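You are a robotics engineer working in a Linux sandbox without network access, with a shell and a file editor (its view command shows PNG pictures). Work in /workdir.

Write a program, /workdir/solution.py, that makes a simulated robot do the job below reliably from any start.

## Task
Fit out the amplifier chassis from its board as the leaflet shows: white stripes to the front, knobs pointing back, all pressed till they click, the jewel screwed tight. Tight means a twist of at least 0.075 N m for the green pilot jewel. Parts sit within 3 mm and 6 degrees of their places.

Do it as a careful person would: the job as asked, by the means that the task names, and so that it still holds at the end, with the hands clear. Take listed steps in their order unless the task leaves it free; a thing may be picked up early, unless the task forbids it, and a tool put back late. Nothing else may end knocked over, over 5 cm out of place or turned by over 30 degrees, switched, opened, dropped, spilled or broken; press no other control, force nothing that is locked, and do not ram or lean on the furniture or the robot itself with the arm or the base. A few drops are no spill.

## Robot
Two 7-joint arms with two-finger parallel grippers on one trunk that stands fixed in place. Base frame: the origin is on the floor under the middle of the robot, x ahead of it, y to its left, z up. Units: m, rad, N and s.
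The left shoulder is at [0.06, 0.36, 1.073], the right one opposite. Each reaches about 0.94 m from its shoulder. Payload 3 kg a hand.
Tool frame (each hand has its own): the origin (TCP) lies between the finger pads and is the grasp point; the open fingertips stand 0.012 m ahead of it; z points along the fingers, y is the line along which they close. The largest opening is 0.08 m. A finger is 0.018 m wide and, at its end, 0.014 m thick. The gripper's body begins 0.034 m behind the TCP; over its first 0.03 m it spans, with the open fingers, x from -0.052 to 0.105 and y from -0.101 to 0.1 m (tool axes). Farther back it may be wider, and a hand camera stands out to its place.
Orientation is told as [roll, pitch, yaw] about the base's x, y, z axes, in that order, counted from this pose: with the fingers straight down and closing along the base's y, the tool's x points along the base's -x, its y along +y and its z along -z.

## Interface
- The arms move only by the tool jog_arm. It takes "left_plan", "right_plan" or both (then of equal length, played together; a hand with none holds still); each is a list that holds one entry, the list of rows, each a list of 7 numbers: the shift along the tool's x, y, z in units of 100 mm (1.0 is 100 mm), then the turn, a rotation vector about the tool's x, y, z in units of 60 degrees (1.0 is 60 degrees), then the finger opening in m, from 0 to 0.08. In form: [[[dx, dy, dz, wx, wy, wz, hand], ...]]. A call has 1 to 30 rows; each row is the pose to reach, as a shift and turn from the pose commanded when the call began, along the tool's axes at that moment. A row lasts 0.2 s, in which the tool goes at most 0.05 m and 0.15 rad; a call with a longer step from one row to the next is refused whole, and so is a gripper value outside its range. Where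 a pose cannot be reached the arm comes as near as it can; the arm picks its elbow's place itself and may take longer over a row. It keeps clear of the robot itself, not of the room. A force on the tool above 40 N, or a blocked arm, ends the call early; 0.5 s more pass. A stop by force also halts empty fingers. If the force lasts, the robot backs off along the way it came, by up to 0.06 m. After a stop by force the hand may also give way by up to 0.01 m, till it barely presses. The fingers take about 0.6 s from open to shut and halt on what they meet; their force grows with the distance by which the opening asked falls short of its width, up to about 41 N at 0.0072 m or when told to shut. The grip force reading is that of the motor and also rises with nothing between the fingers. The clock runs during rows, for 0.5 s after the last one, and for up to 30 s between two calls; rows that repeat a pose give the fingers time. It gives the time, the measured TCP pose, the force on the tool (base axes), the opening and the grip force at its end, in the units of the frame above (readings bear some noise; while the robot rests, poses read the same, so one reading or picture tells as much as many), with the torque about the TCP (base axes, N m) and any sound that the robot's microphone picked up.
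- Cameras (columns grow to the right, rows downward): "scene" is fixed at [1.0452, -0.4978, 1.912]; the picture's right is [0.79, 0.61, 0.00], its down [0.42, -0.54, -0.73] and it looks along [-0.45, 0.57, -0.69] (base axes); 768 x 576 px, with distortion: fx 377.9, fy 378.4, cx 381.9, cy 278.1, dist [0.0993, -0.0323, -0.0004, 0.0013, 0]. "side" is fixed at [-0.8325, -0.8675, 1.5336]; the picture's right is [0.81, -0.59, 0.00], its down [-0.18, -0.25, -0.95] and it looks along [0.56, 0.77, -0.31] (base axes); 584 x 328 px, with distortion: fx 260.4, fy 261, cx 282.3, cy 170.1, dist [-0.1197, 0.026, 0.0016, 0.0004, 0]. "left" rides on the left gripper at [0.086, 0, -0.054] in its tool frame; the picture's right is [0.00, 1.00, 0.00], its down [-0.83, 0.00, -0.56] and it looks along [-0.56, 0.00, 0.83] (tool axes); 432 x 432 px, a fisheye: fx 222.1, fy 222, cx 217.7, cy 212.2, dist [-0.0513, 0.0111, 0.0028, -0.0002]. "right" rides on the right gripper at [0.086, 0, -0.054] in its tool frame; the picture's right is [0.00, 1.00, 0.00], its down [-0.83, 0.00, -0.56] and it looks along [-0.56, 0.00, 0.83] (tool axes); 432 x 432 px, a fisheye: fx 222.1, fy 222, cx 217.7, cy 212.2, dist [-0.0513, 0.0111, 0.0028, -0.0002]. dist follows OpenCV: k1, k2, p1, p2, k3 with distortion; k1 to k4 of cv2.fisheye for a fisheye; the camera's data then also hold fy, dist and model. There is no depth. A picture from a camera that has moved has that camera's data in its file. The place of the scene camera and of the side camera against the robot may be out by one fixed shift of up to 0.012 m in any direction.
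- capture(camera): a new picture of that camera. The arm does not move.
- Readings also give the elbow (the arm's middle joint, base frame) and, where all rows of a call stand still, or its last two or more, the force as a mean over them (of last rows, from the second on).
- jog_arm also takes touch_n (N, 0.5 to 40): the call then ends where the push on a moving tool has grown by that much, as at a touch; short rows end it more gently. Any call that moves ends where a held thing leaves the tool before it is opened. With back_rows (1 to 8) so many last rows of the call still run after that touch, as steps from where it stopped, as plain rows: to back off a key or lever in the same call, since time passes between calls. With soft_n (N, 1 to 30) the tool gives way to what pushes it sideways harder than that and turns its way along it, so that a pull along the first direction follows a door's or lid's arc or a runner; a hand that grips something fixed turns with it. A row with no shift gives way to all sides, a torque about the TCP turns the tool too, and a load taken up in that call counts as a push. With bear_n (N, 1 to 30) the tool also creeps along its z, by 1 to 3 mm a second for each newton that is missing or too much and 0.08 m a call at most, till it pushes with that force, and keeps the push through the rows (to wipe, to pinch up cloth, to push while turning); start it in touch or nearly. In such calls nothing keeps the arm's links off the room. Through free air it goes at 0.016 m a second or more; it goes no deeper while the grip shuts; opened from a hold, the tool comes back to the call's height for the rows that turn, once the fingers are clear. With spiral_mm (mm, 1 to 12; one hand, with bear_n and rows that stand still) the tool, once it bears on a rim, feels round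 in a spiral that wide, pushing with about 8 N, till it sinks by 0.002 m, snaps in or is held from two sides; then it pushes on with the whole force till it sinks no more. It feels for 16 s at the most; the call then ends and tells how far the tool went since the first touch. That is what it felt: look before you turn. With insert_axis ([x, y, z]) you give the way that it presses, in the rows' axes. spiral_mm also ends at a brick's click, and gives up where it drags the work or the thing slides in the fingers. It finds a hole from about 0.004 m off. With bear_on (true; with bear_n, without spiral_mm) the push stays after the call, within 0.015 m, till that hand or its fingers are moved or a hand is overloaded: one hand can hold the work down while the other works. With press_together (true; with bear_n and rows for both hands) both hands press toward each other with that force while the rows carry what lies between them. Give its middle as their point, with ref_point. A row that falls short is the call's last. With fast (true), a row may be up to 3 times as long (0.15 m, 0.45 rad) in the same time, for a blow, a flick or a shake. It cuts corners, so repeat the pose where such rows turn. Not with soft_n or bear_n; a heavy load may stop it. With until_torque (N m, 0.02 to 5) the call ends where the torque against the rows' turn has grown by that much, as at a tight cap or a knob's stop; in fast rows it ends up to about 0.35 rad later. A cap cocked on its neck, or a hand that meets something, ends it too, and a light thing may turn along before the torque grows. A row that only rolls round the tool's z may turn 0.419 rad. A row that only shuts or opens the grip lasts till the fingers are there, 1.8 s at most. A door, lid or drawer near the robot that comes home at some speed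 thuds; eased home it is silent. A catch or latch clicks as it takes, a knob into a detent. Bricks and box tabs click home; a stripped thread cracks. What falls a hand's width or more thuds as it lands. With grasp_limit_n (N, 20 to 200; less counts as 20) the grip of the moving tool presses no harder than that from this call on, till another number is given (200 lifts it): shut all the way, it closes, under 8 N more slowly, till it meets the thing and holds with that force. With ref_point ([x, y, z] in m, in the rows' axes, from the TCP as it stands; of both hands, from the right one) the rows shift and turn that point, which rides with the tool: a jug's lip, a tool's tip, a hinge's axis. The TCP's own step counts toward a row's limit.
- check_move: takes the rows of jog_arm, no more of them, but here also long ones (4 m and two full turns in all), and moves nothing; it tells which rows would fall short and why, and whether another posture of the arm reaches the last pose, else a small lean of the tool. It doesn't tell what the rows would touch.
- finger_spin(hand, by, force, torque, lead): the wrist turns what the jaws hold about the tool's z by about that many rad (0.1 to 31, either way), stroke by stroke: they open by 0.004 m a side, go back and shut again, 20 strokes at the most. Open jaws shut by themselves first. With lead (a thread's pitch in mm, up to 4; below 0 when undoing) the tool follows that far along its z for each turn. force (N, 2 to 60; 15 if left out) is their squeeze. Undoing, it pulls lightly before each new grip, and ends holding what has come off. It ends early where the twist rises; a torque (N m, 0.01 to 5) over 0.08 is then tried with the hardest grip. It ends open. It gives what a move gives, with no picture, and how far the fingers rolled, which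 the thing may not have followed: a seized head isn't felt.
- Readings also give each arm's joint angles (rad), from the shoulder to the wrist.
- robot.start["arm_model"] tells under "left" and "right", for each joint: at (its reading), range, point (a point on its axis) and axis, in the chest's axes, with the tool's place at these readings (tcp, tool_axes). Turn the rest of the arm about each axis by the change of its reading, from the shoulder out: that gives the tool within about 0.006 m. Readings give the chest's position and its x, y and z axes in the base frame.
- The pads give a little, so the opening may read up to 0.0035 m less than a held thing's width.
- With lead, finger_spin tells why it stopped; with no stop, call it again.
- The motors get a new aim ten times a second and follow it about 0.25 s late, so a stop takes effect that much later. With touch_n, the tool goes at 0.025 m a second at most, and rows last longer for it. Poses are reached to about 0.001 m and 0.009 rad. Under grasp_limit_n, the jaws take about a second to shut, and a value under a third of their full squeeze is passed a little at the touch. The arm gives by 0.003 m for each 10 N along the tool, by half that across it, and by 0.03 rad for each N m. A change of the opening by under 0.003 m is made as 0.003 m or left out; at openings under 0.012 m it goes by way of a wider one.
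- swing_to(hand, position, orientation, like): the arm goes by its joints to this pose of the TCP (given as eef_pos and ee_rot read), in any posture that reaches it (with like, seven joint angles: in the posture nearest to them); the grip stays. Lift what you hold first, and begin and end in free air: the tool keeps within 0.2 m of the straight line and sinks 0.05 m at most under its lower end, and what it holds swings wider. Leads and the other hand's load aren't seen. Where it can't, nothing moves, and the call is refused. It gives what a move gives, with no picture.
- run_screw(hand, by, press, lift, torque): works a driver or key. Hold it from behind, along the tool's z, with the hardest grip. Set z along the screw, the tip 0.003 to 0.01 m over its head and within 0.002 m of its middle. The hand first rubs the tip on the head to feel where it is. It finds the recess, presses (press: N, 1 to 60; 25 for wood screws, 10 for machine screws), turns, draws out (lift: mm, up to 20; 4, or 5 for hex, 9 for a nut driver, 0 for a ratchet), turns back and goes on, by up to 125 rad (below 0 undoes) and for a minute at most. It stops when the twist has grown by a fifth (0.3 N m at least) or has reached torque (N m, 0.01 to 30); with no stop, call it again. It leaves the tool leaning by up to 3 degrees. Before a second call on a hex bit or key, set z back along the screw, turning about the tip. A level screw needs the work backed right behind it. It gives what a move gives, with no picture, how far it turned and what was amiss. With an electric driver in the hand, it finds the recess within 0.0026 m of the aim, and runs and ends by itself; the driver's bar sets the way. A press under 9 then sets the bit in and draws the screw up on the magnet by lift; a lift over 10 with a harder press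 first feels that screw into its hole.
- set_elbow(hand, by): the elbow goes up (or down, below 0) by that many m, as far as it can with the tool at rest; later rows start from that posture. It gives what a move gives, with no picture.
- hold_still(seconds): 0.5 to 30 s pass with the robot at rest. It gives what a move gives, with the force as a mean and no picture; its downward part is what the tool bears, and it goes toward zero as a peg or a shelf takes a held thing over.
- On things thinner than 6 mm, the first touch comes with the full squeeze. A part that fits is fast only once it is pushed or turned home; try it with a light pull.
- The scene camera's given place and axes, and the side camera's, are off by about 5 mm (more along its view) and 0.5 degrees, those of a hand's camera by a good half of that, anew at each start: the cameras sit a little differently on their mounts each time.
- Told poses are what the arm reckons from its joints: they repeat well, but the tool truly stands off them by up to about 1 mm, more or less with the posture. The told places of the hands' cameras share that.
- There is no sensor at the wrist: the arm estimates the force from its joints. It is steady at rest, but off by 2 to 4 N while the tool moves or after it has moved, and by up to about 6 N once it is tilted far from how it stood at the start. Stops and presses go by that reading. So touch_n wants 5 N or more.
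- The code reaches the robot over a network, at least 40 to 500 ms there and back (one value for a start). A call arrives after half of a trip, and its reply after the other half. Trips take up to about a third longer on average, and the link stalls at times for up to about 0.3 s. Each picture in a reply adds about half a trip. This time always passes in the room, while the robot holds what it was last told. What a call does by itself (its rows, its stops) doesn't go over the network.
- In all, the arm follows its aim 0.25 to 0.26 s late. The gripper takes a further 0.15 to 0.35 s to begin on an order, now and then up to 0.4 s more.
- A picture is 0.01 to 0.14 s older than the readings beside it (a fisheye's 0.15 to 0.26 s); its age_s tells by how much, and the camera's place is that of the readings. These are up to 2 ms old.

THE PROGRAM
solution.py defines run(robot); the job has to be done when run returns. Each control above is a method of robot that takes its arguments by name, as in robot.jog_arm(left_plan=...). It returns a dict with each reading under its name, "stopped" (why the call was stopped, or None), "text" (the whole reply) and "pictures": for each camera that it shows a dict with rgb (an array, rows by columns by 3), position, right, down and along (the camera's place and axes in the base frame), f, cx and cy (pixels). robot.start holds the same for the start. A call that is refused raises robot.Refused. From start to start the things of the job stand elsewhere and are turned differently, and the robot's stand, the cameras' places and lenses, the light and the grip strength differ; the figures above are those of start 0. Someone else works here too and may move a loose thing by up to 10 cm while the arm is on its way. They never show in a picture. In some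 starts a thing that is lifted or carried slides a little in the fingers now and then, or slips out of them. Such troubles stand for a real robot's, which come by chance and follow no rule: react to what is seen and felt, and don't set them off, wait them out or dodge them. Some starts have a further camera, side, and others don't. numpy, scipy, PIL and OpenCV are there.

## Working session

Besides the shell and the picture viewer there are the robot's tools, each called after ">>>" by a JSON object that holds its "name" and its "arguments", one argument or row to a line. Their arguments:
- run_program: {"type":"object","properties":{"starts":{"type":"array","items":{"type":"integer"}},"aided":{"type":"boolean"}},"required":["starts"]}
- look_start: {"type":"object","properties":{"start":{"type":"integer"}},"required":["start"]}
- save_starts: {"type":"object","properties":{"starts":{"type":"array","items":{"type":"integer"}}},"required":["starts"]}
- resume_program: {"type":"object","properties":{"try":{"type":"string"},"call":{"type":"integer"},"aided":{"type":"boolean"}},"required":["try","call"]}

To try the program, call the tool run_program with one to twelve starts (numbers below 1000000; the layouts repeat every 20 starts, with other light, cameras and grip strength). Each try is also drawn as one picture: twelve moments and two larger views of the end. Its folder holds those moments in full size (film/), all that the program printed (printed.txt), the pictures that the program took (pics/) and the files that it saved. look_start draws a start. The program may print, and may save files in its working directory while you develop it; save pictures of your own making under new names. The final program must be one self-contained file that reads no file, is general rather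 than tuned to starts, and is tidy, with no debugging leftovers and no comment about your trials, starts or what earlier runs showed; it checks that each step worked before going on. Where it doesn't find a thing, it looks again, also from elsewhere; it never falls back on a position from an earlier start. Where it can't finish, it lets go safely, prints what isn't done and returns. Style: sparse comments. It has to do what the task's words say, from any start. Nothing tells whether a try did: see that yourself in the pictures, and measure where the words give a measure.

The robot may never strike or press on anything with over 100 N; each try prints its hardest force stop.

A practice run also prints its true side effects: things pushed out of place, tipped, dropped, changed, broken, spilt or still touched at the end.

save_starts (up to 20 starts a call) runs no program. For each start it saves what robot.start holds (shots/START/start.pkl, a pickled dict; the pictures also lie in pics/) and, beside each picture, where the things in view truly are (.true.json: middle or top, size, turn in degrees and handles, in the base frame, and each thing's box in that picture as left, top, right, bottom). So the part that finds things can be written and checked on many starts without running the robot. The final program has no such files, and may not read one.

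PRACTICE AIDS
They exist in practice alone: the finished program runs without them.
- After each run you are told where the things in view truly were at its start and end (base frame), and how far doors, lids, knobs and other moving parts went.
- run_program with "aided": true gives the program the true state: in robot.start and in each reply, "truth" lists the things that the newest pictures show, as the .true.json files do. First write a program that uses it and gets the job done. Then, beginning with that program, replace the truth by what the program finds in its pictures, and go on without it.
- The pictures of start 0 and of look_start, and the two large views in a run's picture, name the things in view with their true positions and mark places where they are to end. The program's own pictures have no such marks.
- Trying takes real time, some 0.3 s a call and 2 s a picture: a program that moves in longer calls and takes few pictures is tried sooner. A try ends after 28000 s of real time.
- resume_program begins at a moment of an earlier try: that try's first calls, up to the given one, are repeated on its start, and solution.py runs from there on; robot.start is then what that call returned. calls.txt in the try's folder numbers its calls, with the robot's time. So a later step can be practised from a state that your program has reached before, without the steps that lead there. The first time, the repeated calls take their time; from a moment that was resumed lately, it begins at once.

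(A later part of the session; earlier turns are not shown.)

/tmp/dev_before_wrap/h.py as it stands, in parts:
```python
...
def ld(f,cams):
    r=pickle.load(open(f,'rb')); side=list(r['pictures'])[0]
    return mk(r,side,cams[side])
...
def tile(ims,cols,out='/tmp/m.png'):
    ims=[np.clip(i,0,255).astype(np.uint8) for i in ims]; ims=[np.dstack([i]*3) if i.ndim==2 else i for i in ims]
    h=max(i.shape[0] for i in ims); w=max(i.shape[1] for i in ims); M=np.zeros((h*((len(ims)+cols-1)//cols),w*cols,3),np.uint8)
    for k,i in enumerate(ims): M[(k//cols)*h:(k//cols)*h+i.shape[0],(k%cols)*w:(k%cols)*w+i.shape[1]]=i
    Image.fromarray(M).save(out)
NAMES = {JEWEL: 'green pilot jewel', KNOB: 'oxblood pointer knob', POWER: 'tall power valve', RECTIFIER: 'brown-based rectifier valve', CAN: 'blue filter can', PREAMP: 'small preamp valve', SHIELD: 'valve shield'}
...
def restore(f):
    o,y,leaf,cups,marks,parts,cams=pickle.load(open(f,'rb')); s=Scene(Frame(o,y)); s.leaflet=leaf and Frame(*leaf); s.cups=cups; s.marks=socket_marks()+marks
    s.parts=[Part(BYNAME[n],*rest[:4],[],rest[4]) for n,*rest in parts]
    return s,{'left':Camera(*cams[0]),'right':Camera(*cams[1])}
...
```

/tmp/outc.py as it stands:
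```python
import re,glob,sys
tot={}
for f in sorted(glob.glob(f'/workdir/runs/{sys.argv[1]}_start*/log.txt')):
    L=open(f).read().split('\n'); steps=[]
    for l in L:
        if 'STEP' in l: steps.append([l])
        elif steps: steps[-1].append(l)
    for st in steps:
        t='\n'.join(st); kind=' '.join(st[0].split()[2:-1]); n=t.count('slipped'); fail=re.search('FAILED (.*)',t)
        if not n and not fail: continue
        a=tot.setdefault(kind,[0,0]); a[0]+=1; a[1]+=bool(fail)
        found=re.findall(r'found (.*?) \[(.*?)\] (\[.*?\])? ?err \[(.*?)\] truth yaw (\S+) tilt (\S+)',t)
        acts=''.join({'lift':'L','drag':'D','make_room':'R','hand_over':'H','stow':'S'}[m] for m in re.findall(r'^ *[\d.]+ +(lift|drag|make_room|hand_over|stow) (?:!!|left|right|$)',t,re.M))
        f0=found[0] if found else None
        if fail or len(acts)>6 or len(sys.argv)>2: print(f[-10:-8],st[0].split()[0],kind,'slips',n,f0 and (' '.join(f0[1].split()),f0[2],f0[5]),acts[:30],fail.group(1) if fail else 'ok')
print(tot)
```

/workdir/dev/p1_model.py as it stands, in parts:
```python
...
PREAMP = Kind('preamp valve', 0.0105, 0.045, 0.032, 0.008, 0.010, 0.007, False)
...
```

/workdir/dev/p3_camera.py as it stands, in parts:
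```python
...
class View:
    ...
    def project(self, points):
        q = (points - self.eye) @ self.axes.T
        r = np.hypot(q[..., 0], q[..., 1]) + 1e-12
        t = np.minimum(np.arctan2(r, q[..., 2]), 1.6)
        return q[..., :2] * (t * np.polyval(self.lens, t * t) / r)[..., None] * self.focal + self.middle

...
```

>>> {"name": "run_program", "arguments": {
  "starts": [78,79,80,81],
  "aided": true
}}

```text
start 78: the program ran to its end; ended at 2820 s after 1125 calls; force stops 0; side effects: none; picture: runs/046_start78/film.png
truly, at the start (base frame, m): blue filter can middle [0.75, 0.365, 0.934], turned -65.0 degrees; brown-based rectifier valve middle [0.75, 0.29, 0.937], turned -120.0 degrees; tall power valve middle [0.825, 0.29, 0.947], turned -75.0 degrees; tall power valve middle [0.825, 0.365, 0.947], turned -110.0 degrees; small preamp valve middle [0.825, -0.172, 0.924], turned -90.0 degrees; small preamp valve middle [0.825, -0.227, 0.924], turned -90.0 degrees; small preamp valve middle [0.825, -0.282, 0.924], turned -90.0 degrees; valve shield middle [0.75, -0.172, 0.926], turned -90.0 degrees; valve shield middle [0.75, -0.227, 0.926], turned -90.0 degrees; valve shield middle [0.75, -0.282, 0.926], turned -90.0 degrees; oxblood pointer knob middle [0.68, 0.29, 0.904], turned -50.0 degrees; oxblood pointer knob middle [0.68, 0.365, 0.904], turned -115.0 degrees; green pilot jewel middle [0.68, -0.225, 0.903], turned -90.0 degrees; amplifier chassis middle [0.763, 0.05, 0.954], turned -90.0 degrees; amplifier kit board middle [0.755, 0.05, 0.894], turned -90.0 degrees
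truly, at the end (base frame, m): blue filter can middle [0.707, 0.464, 0.899], turned -35.0 degrees; brown-based rectifier valve middle [0.747, 0.125, 0.985], turned -90.0 degrees; tall power valve middle [0.815, 0.09, 0.995], turned -91.0 degrees; tall power valve middle [0.814, 0.02, 0.995], turned -92.0 degrees; small preamp valve middle [0.8, -0.239, 0.905], turned -125.0 degrees; valve shield middle [0.747, -0.03, 0.976], turned -10.0 degrees; valve shield middle [0.747, -0.085, 0.976], turned 55.0 degrees; valve shield middle [0.747, 0.025, 0.976], turned -56.0 degrees; oxblood pointer knob middle [0.697, -0.06, 0.954], turned -92.0 degrees; oxblood pointer knob middle [0.697, 0.0, 0.954], turned -91.0 degrees; green pilot jewel middle [0.697, 0.16, 0.955], turned -149.0 degrees; amplifier leaflet middle [0.745, 0.64, 1.013], turned -90.0 degrees; flux cleaner spray trigger middle [0.955, -0.39, 1.06], turned to -0.0 degrees (shut 0.0, open 20.0); amplifier chassis middle [0.763, 0.05, 0.954], turned -90.0 degrees; amplifier kit board middle [0.755, 0.05, 0.894], turned -90.0 degrees
truly, parts that move: flux cleaner spray trigger turns from 0 (shut) to 20 (open) degrees: -0 at the start, -0 to -0 on the way, -0 at the end; tester bay spring contact slides from 0 (shut) to 5 (open) mm: -0 at the start, -0 to -0 on the way, -0 at the end; cell tester test button slides from 0 (shut) to 4 (open) mm: -0 at the start, -0 to -0 on the way, -0 at the end
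2015.4 >> FAILED no filter can was found
2420.8 >> FAILED there is no way to move the preamp valve

start 79: the program ran to its end; ended at 2020 s after 1017 calls; force stops 1, the hardest at 43 N; side effects: none; picture: runs/046_start79/film.png
truly, at the start (base frame, m): blue filter can middle [0.75, 0.365, 0.934], turned -65.0 degrees; brown-based rectifier valve middle [0.75, 0.29, 0.937], turned -120.0 degrees; tall power valve middle [0.825, 0.29, 0.947], turned -75.0 degrees; tall power valve middle [0.825, 0.365, 0.947], turned -110.0 degrees; small preamp valve middle [0.825, -0.172, 0.924], turned -90.0 degrees; small preamp valve middle [0.825, -0.227, 0.924], turned -90.0 degrees; small preamp valve middle [0.825, -0.282, 0.924], turned -90.0 degrees; valve shield middle [0.75, -0.172, 0.926], turned -90.0 degrees; valve shield middle [0.75, -0.227, 0.926], turned -90.0 degrees; valve shield middle [0.75, -0.282, 0.926], turned -90.0 degrees; oxblood pointer knob middle [0.68, 0.29, 0.904], turned -50.0 degrees; oxblood pointer knob middle [0.68, 0.365, 0.904], turned -115.0 degrees; green pilot jewel middle [0.68, -0.225, 0.903], turned -90.0 degrees; amplifier chassis middle [0.763, 0.05, 0.954], turned -90.0 degrees; amplifier kit board middle [0.755, 0.05, 0.894], turned -90.0 degrees
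truly, at the end (base frame, m): blue filter can middle [0.747, 0.195, 0.982], turned -88.0 degrees; brown-based rectifier valve middle [0.748, 0.125, 0.985], turned -91.0 degrees; tall power valve middle [0.816, 0.09, 0.995], turned -92.0 degrees; tall power valve middle [0.815, 0.02, 0.995], turned -91.0 degrees; small preamp valve middle [0.703, -0.039, 0.953], turned 90.0 degrees; small preamp valve middle [0.747, 0.024, 0.975], turned -90.0 degrees; small preamp valve middle [0.748, -0.086, 0.975], turned 102.0 degrees; valve shield middle [0.747, -0.085, 0.976], turned -130.0 degrees; valve shield middle [0.747, 0.025, 0.976], turned -55.0 degrees; valve shield middle [0.747, -0.03, 0.976], turned 11.0 degrees; oxblood pointer knob middle [0.697, 0.0, 0.954], turned -90.0 degrees; oxblood pointer knob middle [0.697, -0.06, 0.954], turned -90.0 degrees; green pilot jewel middle [0.697, 0.16, 0.955], turned -152.0 degrees; amplifier leaflet middle [0.745, 0.64, 1.013], turned -90.0 degrees; amplifier chassis middle [0.763, 0.05, 0.954], turned -90.0 degrees; amplifier kit board middle [0.755, 0.05, 0.894], turned -90.0 degrees
truly, parts that move: flux cleaner spray trigger turns from 0 (shut) to 20 (open) degrees: -0 at the start, -0 to -0 on the way, -0 at the end; cell tester test button slides from 0 (shut) to 4 (open) mm: -0 at the start, -0 to -0 on the way, -0 at the end; tester bay spring contact slides from 0 (shut) to 5 (open) mm: -0 at the start, -0 to -0 on the way, -0 at the end

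start 80: the program ran to its end; ended at 1992 s after 909 calls; force stops 1, the hardest at 40 N; side effects: none; picture: runs/046_start80/film.png
truly, at the start (base frame, m): blue filter can middle [0.75, 0.365, 0.934], turned -65.0 degrees; brown-based rectifier valve middle [0.75, 0.29, 0.937], turned -120.0 degrees; tall power valve middle [0.825, 0.29, 0.947], turned -75.0 degrees; tall power valve middle [0.825, 0.365, 0.947], turned -110.0 degrees; small preamp valve middle [0.825, -0.172, 0.924], turned -90.0 degrees; small preamp valve middle [0.825, -0.227, 0.924], turned -90.0 degrees; small preamp valve middle [0.825, -0.282, 0.924], turned -90.0 degrees; valve shield middle [0.75, -0.172, 0.926], turned -90.0 degrees; valve shield middle [0.75, -0.227, 0.926], turned -90.0 degrees; valve shield middle [0.75, -0.282, 0.926], turned -90.0 degrees; oxblood pointer knob middle [0.68, 0.29, 0.904], turned -50.0 degrees; oxblood pointer knob middle [0.68, 0.365, 0.904], turned -115.0 degrees; green pilot jewel middle [0.68, -0.225, 0.903], turned -90.0 degrees; amplifier chassis middle [0.763, 0.05, 0.954], turned -90.0 degrees; amplifier kit board middle [0.755, 0.05, 0.894], turned -90.0 degrees
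truly, at the end (base frame, m): blue filter can middle [0.747, 0.195, 0.982], turned -90.0 degrees; brown-based rectifier valve middle [0.78, 0.257, 0.911], turned -62.0 degrees; tall power valve middle [0.815, 0.09, 0.995], turned -89.0 degrees; tall power valve middle [0.898, 0.377, 0.903], turned -51.0 degrees; small preamp valve middle [0.747, -0.085, 0.975], turned 117.0 degrees; valve shield middle [0.747, -0.03, 0.976], turned -172.0 degrees; valve shield middle [0.747, 0.025, 0.976], turned -79.0 degrees; valve shield middle [0.747, -0.085, 0.976], turned 43.0 degrees; oxblood pointer knob middle [0.697, 0.0, 0.954], turned -89.0 degrees; oxblood pointer knob middle [0.697, -0.06, 0.954], turned -90.0 degrees; green pilot jewel middle [0.697, 0.16, 0.955], turned -151.0 degrees; amplifier leaflet middle [0.737, 0.646, 1.013], turned -91.0 degrees; flux cleaner spray trigger middle [0.955, -0.39, 1.06], turned to -0.0 degrees (shut 0.0, open 20.0); amplifier chassis middle [0.763, 0.05, 0.954], turned -90.0 degrees; amplifier kit board middle [0.755, 0.05, 0.894], turned -90.0 degrees
truly, parts that move: flux cleaner spray trigger turns from 0 (shut) to 20 (open) degrees: -0 at the start, -0 to -0 on the way, -0 at the end; cell tester test button slides from 0 (shut) to 4 (open) mm: -0 at the start, -0 to -0 on the way, -0 at the end; tester bay spring contact slides from 0 (shut) to 5 (open) mm: -0 at the start, -0 to -0 on the way, -0 at the end
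607.4 >> FAILED there is no way to move the power valve
648.7 >> FAILED there is no way to move the rectifier

start 81: the program ran to its end; ended at 1218 s after 609 calls; force stops 0; side effects: none; picture: runs/046_start81/film.png
truly, at the start (base frame, m): blue filter can middle [0.75, 0.365, 0.934], turned -65.0 degrees; brown-based rectifier valve middle [0.75, 0.29, 0.937], turned -120.0 degrees; tall power valve middle [0.825, 0.29, 0.947], turned -75.0 degrees; tall power valve middle [0.825, 0.365, 0.947], turned -110.0 degrees; small preamp valve middle [0.825, -0.172, 0.924], turned -90.0 degrees; small preamp valve middle [0.825, -0.227, 0.924], turned -90.0 degrees; small preamp valve middle [0.825, -0.282, 0.924], turned -90.0 degrees; valve shield middle [0.75, -0.172, 0.926], turned -90.0 degrees; valve shield middle [0.75, -0.227, 0.926], turned -90.0 degrees; valve shield middle [0.75, -0.282, 0.926], turned -90.0 degrees; oxblood pointer knob middle [0.68, 0.29, 0.904], turned -50.0 degrees; oxblood pointer knob middle [0.68, 0.365, 0.904], turned -115.0 degrees; green pilot jewel middle [0.68, -0.225, 0.903], turned -90.0 degrees; amplifier chassis middle [0.763, 0.05, 0.954], turned -90.0 degrees; amplifier kit board middle [0.755, 0.05, 0.894], turned -90.0 degrees
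truly, at the end (base frame, m): blue filter can middle [0.747, 0.195, 0.982], turned -91.0 degrees; brown-based rectifier valve middle [0.785, 0.28, 0.91], turned -26.0 degrees; tall power valve middle [0.816, 0.09, 0.995], turned -89.0 degrees; tall power valve middle [0.816, 0.02, 0.995], turned -91.0 degrees; small preamp valve middle [0.748, 0.025, 0.975], turned -99.0 degrees; small preamp valve middle [0.747, -0.03, 0.975], turned -90.0 degrees; small preamp valve middle [0.747, -0.085, 0.975], turned -71.0 degrees; valve shield middle [0.747, 0.025, 0.976], turned -11.0 degrees; valve shield middle [0.747, -0.085, 0.976], turned -31.0 degrees; valve shield middle [0.747, -0.03, 0.976], turned -55.0 degrees; oxblood pointer knob middle [0.697, 0.0, 0.954], turned -92.0 degrees; oxblood pointer knob middle [0.697, -0.06, 0.954], turned -92.0 degrees; green pilot jewel middle [0.697, 0.16, 0.955], turned -153.0 degrees; amplifier leaflet middle [0.751, 0.64, 1.013], turned -93.0 degrees; flux cleaner spray trigger middle [0.955, -0.39, 1.06], turned to -0.0 degrees (shut 0.0, open 20.0); amplifier chassis middle [0.763, 0.05, 0.954], turned -90.0 degrees
truly, parts that move: flux cleaner spray trigger turns from 0 (shut) to 20 (open) degrees: -0 at the start, -0 to -0 on the way, -0 at the end; tester bay spring contact slides from 0 (shut) to 5 (open) mm: -0 at the start, -0 to -0 on the way, -0 at the end; cell tester test button slides from 0 (shut) to 4 (open) mm: -0 at the start, -0 to -0 on the way, -0 at the end
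574.7 >> FAILED there is no way to move the rectifier
```

```bash
cd /workdir/dev; cp /tmp/solution_clean_040.py ../solution.py; python3 /tmp/outc.py 046 2>&1 | cut -c1-170 | tail -32; grep -n -E "STEP|fitted|>>" ../runs/046_start79/log.txt | tail -32 | cut -c1-120
```

```text
78 551.7 knob slips 1 ('688. 287.5 903.3', '[-0.89, 0.45, 0.0]', '0') LLSLLSLSLLSLSLLSLSLLSLSLLS ok
78 1457.8 rectifier slips 1 ('762.9 247.4 909.', '[-0.96, 0.29, 0.0]', '92') LDLLSHSHS ok
78 1746.8 filter can slips 1 None  no filter can was found
78 2196.3 preamp valve slips 1 ('794.5 -214.5 905.1', '[-0.72, -0.69, 0.0]', '90') LDLDLRLDLRLDLR there is no way to move the preamp valve
78 2462.4 shield slips 1 ('758.1 -180.5 908.9', '[0.36, -0.93, -0.0]', '90') LLSHSHS ok
79 628.8 rectifier slips 1 ('659.6 284.4 909.3', '[0.29, 0.96, -0.0]', '92') LLSHSHS ok
79 870.1 filter can slips 1 ('746.4 280.5 919.3', '[-0.07, -0.74, 0.67]', '48') LLSHSHSSSS ok
79 1273.5 preamp valve slips 1 ('799.7 -253.9 904.1', '[-0.62, -0.78, 0.0]', '91') LLSHSHS ok
79 1436.1 preamp valve slips 1 ('750.9 -282.2 895.3', '', '0') LDLRLDLRLLSHSLLSHSHS ok
80 561.3 power valve slips 1 ('868.6 353.2 912.6', '[0.74, 0.63, -0.26]', '103') LDLR there is no way to move the power valve
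80 607.4 rectifier slips 1 ('753.9 242.8 908.8', '[0.86, 0.51, -0.0]', '94') LDLR there is no way to move the rectifier
80 648.7 filter can slips 1 ('818.7 318.2 910.5', '[-0.96, 0.29, -0.0]', '90') LDLDLDLDLLSHSLLSHSHS ok
80 1791.5 shield slips 2 ('748.8 -283. 895.1', '', '0') LLSHSHS ok
81 541.6 rectifier slips 1 ('772.3 255.8 909.5', '[0.48, 0.88, -0.0]', '92') LDLR there is no way to move the rectifier
81 980.2 shield slips 1 ('795.9 -209.6 909.5', '[0.06, 1.0, -0.0]', '90') LLSHSHSLLSHSHS ok
{'jewel': [3, 0], 'knob': [6, 0], 'power valve': [5, 1], 'rectifier': [4, 2], 'filter can': [3, 1], 'preamp valve': [11, 1], 'shield': [10, 0]}
110: 505.1 >> the power valve slipped out of the fingers; trying again
125: 566.0 >> fitted power valve
126: 566.0 STEP power valve True
141: 628.8 >> fitted power valve
142: 628.8 STEP rectifier True
146: 645.5 >> the rectifier slipped out of the fingers; trying again
195: 870.1 >> fitted rectifier
196: 870.1 STEP filter can True
200: 886.3 >> the filter can slipped out of the fingers; trying again
242:1064.4 >> the filter can did not enter its place; trying again
251:1089.6 >> the filter can did not come to stand; trying again
260:1117.5 >> the filter can did not come to stand; trying again
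269:1142.9 >> the filter can did not come to stand; trying again
287:1202.8 >> fitted filter can
288:1202.8 STEP preamp valve True
292:1223.4 >> the preamp valve slipped out of the fingers; trying again
307:1273.5 >> fitted preamp valve
308:1273.5 STEP preamp valve True
313:1288.1 >> the preamp valve slipped out of the fingers; trying again
348:1436.1 >> fitted preamp valve
349:1436.1 STEP preamp valve True
363:1455.1 >> the shield slipped out of the fingers; trying again
434:1706.8 >> fitted preamp valve
435:1706.8 STEP shield True
440:1720.7 >> the shield slipped out of the fingers; trying again
456:1781.0 >> fitted shield
457:1781.0 STEP shield True
462:1799.1 >> the shield slipped out of the fingers; trying again
477:1866.5 >> fitted shield
478:1866.5 STEP shield True
497:1951.8 >> the shield slipped out of the fingers; trying again
513:2015.7 >> fitted shield
```

```bash
cd /workdir/dev; W=175 ./lg 046_start79 1202 1440 | grep -v -E "^[0-9.]+ search|bring"
```

```text
1202.8 confirm #128 (1s) filter can err [ 1.1 -1.6 0.3] truth yaw 2 tilt 0 est 1.7 w 1.84
1202.8 >> fitted filter can
1202.8 STEP preamp valve True
1202.8 plan #128 (0s) preamp valve [ 826.6 -173.8 905.3] right take/put/tilt/turn [ 50. 40. 5. 350.] rest None mark 0 0.00
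1213.2 take preamp valve #129 [ 826.1 -173.2 937.3][50 5 0] err [ 1.1 -1.2 -0.2] truth yaw 0 tilt 0
1220.0 DROP at [ 800.7 -149.2 1024.4] thud
1223.4 >> the preamp valve slipped out of the fingers; trying again
1240.5 check #132 (0s) strayed [('preamp valve', 'err [-49.3 34.8 100.9] truth yaw -35 tilt 106')]
1240.5 found preamp valve [ 867.8 -193.6 906. ] [-0.85, 0.39, 0.34] err [ 2. -2.4 2.4] truth yaw -35 tilt 106
1240.5 seek #132 (6s) FALLEN [('preamval', [850, -184, 910], 106, -125)]
1240.5 plan #132 (0s) preamp valve [ 826. -228.7 905.3] right take/put/tilt/turn [40. 40. 5. -0.] rest None mark 0 0.00
1248.0 take preamp valve #133 [ 825.4 -228.3 937.3][40 5 0] err [ 0.4 -1.3 -0.2] truth yaw 0 tilt 0
1259.5 inspect #134 (0s) tilt 5.0 grip 32.0 err [-0.2 -0.6 1. ] truth yaw 0 tilt 0
1263.0 . r {'touch_n': 6} [747.1 24.4 996.5] [-0.6, -0.5, 0.6] 0.0203 T
1265.8 . r {'touch_n': 14} [747.1 24.1 992.7] [0.7, -0.4, 1.8] 0.0203 T
1269.8 . r {'touch_n': 30} [747.3 24.6 989. ] [0.8, -0.6, 3.0] 0.0205 heard: snap T
1273.5 confirm #135 (0s) preamp valve err [ 0.6 -1.2 -0.2] truth yaw 0 tilt 0
1273.5 >> fitted preamp valve
1273.5 STEP preamp valve True
1273.5 seek #135 (0s) FALLEN [('preamval', [850, -184, 910], 106, -125)]
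1273.5 plan #135 (0s) preamp valve [ 825.8 -282.7 905.3] right take/put/tilt/turn [ 0. 35. 0. 35.] rest None mark 0 0.00
1277.8 take preamp valve #136 [ 825.2 -282.9 937.3][0 0 0] err [ 0.2 -0.9 -0.2] truth yaw 0 tilt 0
1284.7 DROP at [ 809.7 -232.5 1009. ] None
1288.1 >> the preamp valve slipped out of the fingers; trying again
1302.8 check #139 (0s) strayed [('preamp valve', 'err [21.5 34.3 90.4] truth yaw 54 tilt 91')]
1302.8 found preamp valve [ 799.7 -253.9 904.1] [-0.62, -0.78, 0.0] err [ 0.2 -1.4 -0.9] truth yaw 54 tilt 91
1302.8 seek #139 (4s) FALLEN [('preamval', [850, -184, 910], 106, -125), ('preamval', [788, -267, 905], 91, -36)]
1302.8 lift !! preamp valve [ 867.6 -193.1 906. ] [-0.85, 0.39, 0.34] {}
1312.3 found preamp valve [ 867.3 -193.4 905.9] [-0.85, 0.39, 0.34] err [ 1.5 -2.3 2.3] truth yaw -35 tilt 106
1312.3 seek #140 (0s) FALLEN [('preamval', [850, -184, 910], 106, -125), ('preamval', [788, -267, 905], 91, -36)]
1312.3 lift !! preamp valve [ 867.3 -193.4 905.9] [-0.85, 0.39, 0.34] {}
1316.5 take preamp valve #140 [ 840. -182. 919.8][-31 -10 16] err [ 1.5 -2.3 2.3] truth yaw -35 tilt 106
1322.9 stow 
1322.9 hand_over right tilt -79 grip 32.6 bite 10.6 err [ 1.5 -1.9 2. ] truth yaw -36 tilt 106
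1350.2 hand_over #142 (1s) left tilt 90 grip 3.0 bite 12.0 err [ 0. -2. -2.4] truth yaw 254 tilt 173
1350.2 stow 
1350.2 hand_over left tilt 90 grip 3.0 bite 12.0 err [ 0. -2. -2.4] truth yaw 254 tilt 173
1374.3 hand_over #144 (1s) right tilt 15 grip 36.0 bite 11.8 err [-0.7 -2. -2.2] truth yaw 254 tilt 176
1374.3 stow 
1374.3 set_down 
1384.8 inspect #145 (0s) tilt 15.0 grip 36.0 err [-2.6 -0.1 -2.2] truth yaw 164 tilt 176
1388.9 . r {'touch_n': 6} [ 825.3 -227.8 944.7] [0.3, -1.1, -0.1] 0.0198 T
1393.8 seek #145 (0s) FALLEN [('preamval', [828, -228, 958], 176, 74), ('preamval', [788, -267, 905], 91, -36)]
1393.8 plan #145 (0s) preamp valve [ 825.3 -227.8 905.3] right take/put/tilt/turn [-30. 35. 0. 65.] rest None mark 0 0.00
1398.0 take preamp valve #146 [ 826. -228. 937.3][-30 0 0] err [ 3. -3. -4.2] truth yaw 159 tilt 168
1410.3 inspect #147 (0s) tilt -0.0 grip 32.0 err [ 3.6 2.7 -4.7] truth yaw 226 tilt 169
1414.3 . r {'touch_n': 6} [748. -30.3 988.8] [0.8, -1.0, 1.6] 0.0202 T
1417.7 . r {'touch_n': 30} [748.2 -30.1 988.5] [2.1, 0.6, 3.6] 0.0202 T
1417.7 inspect #148 (0s) tilt -0.0 grip 32.0 err [ 3.2 3. -5. ] truth yaw 226 tilt 169
1422.1 . r {'touch_n': 40} [749.1 -29.6 988.8] [0.7, -0.8, 5.8] 0.0202 : the force on the tool passed its limit at 4 !!
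1422.1 inspect #149 (0s) tilt -0.0 grip 32.0 err [ 3.2 2.4 -4.7] truth yaw 226 tilt 169
1427.0 press_on_top !!
1436.1 confirm #150 (0s) preamp valve err [42.5 7.9 21.8] truth yaw 179 tilt 91 !! NO CLICK
1436.1 >> fitted preamp valve
1436.1 STEP preamp valve True
1436.1 seek #150 (0s) FALLEN [('preamval', [705, -39, 953], 91, 89), ('preamval', [788, -267, 905], 91, -36)]
1436.1 lift !! preamp valve [ 799.7 -253.8 904.1] [-0.62, -0.78, 0.0] {}
1436.1 lift #150 (1s) no
1436.1 drag !! preamp valve [ 799.7 -253.8 904.1] [-0.62, -0.78, 0.0] {}
1436.1 way_out #150 (1s) none
1436.1 drag #150 (1s) no
1436.1 lift !! preamp valve [ 799.7 -253.8 904.1] [-0.62, -0.78, 0.0] {'tight': True}
1436.1 lift #150 (1s) no
1436.1 make_room !! preamp valve [ 799.7 -253.8 904.1] [-0.62, -0.78, 0.0] {}
1436.1 plan #150 (1s) shield [ 750.6 -282.5 895.3] right take/put/tilt/turn [-40. -0. 0. 40.] rest [697.7 44. 943.3] mark 0 0.00
```

```bash
cd /workdir/dev; export OMP_NUM_THREADS=1 OPENBLAS_NUM_THREADS=1; grep -h -A4 "press_on_top" ../runs/0[2-4]*_start*/log.txt | grep -E "press_on_top|touch_n|confirm" | sed 's/stopped in row [0-9]* ([a-z]* hand)//; s/  */ /g' | cut -c1-150 | tail -24; python3 cover.py rec 046 | cut -c1-220
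cat > /tmp/t8.py <<'E'
import sys; sys.path.insert(0,'/workdir/dev')
from h import *
d='/workdir/runs/046_start79'
s,cams=restore(f'{d}/s132.pk')
ims=[]
for n in (134,145,147,140):
    v=ld(f'{d}/v{n:03d}.pkl',cams); t=min([t for t in v.r['truth'] if t['name']==NAMES[PREAMP]],key=lambda t:np.linalg.norm(np.array(t['centre'])-v.p))
    u=v.project(np.array(t['centre'])); z=2.6; M=np.array([[-z,0,165+z*u[0]],[0,-z,165+z*u[1]]]); ims.append(cv2.warpAffine(np.clip(v.rgb*1.2,0,255).astype(np.uint8),M,(330,330),flags=cv2.INTER_CUBIC))
tile(ims,4)
E
python3 /tmp/t8.py
```

```text
 400.6 press_on_top !!
 409.0 . l {'touch_n': 40} [700.8 -56.8 974. ] [-0.6, 2.3, 1.8] 0.0 : the force on the tool passed its limit at 42 !!
 320.0 press_on_top !!
 327.8 . l {'touch_n': 40} [695.5 3.2 966.7] [-3.0, 1.4, 1.8] 0.0099 : the force on the tool passed its limit at 42 !!
1054.0 press_on_top !!
1060.8 . r {'touch_n': 40} [ 747.5 -28.6 1028.2] [-1.2, -0.8, 4.4] 0.0 : the force on the tool passed its limit at 4 !!
1785.3 press_on_top !!
1793.8 . l {'touch_n': 40} [ 747.1 192.6 1039.8] [-0.2, -2.4, 7.4] 0.0096 : the force on the tool passed its limit at 43 !!
 976.8 press_on_top !!
 984.9 . l {'touch_n': 40} [ 748.4 192.4 1036.4] [-0.6, -1.7, 5.6] 0.0003 : the force on the tool passed its limit at 41 !!
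1779.8 press_on_top !!
1787.3 . r {'touch_n': 40} [ 747.5 -84.9 1019.5] [-1.7, 1.5, 2.7] 0.0008 : the force on the tool passed its limit at 4 !!
1788.7 confirm #209 (0s) shield err [-1.2 -0.7 0.7] truth yaw 259 tilt 180 !! NO CLICK
1427.0 press_on_top !!
1436.1 confirm #150 (0s) preamp valve err [42.5 7.9 21.8] truth yaw 179 tilt 91 !! NO CLICK
046_78/212 preamp valve: preamp valve [ 801. -250.  905.] [0.1 1.  0. ] shield [ 776. -269.  911.] [ 0.8 -0.6  0. ] shield [ 769. -210.  908.] [ 0.3 -0.9 -0. ] ->  there is no way to move the preamp valve
046_80/052 power valve: power valve [901. 381. 901.] [ 0.7  0.6 -0.3] ->  there is no way to move the power valve
046_80/056 rectifier: power valve [901. 381. 901.] [ 0.7  0.6 -0.3] rectifier [783. 260. 909.] [ 0.9  0.5 -0. ] ->  there is no way to move the rectifier
046_81/055 rectifier: rectifier [789. 286. 910.] [ 0.5  0.9 -0. ] ->  there is no way to move the rectifier
```

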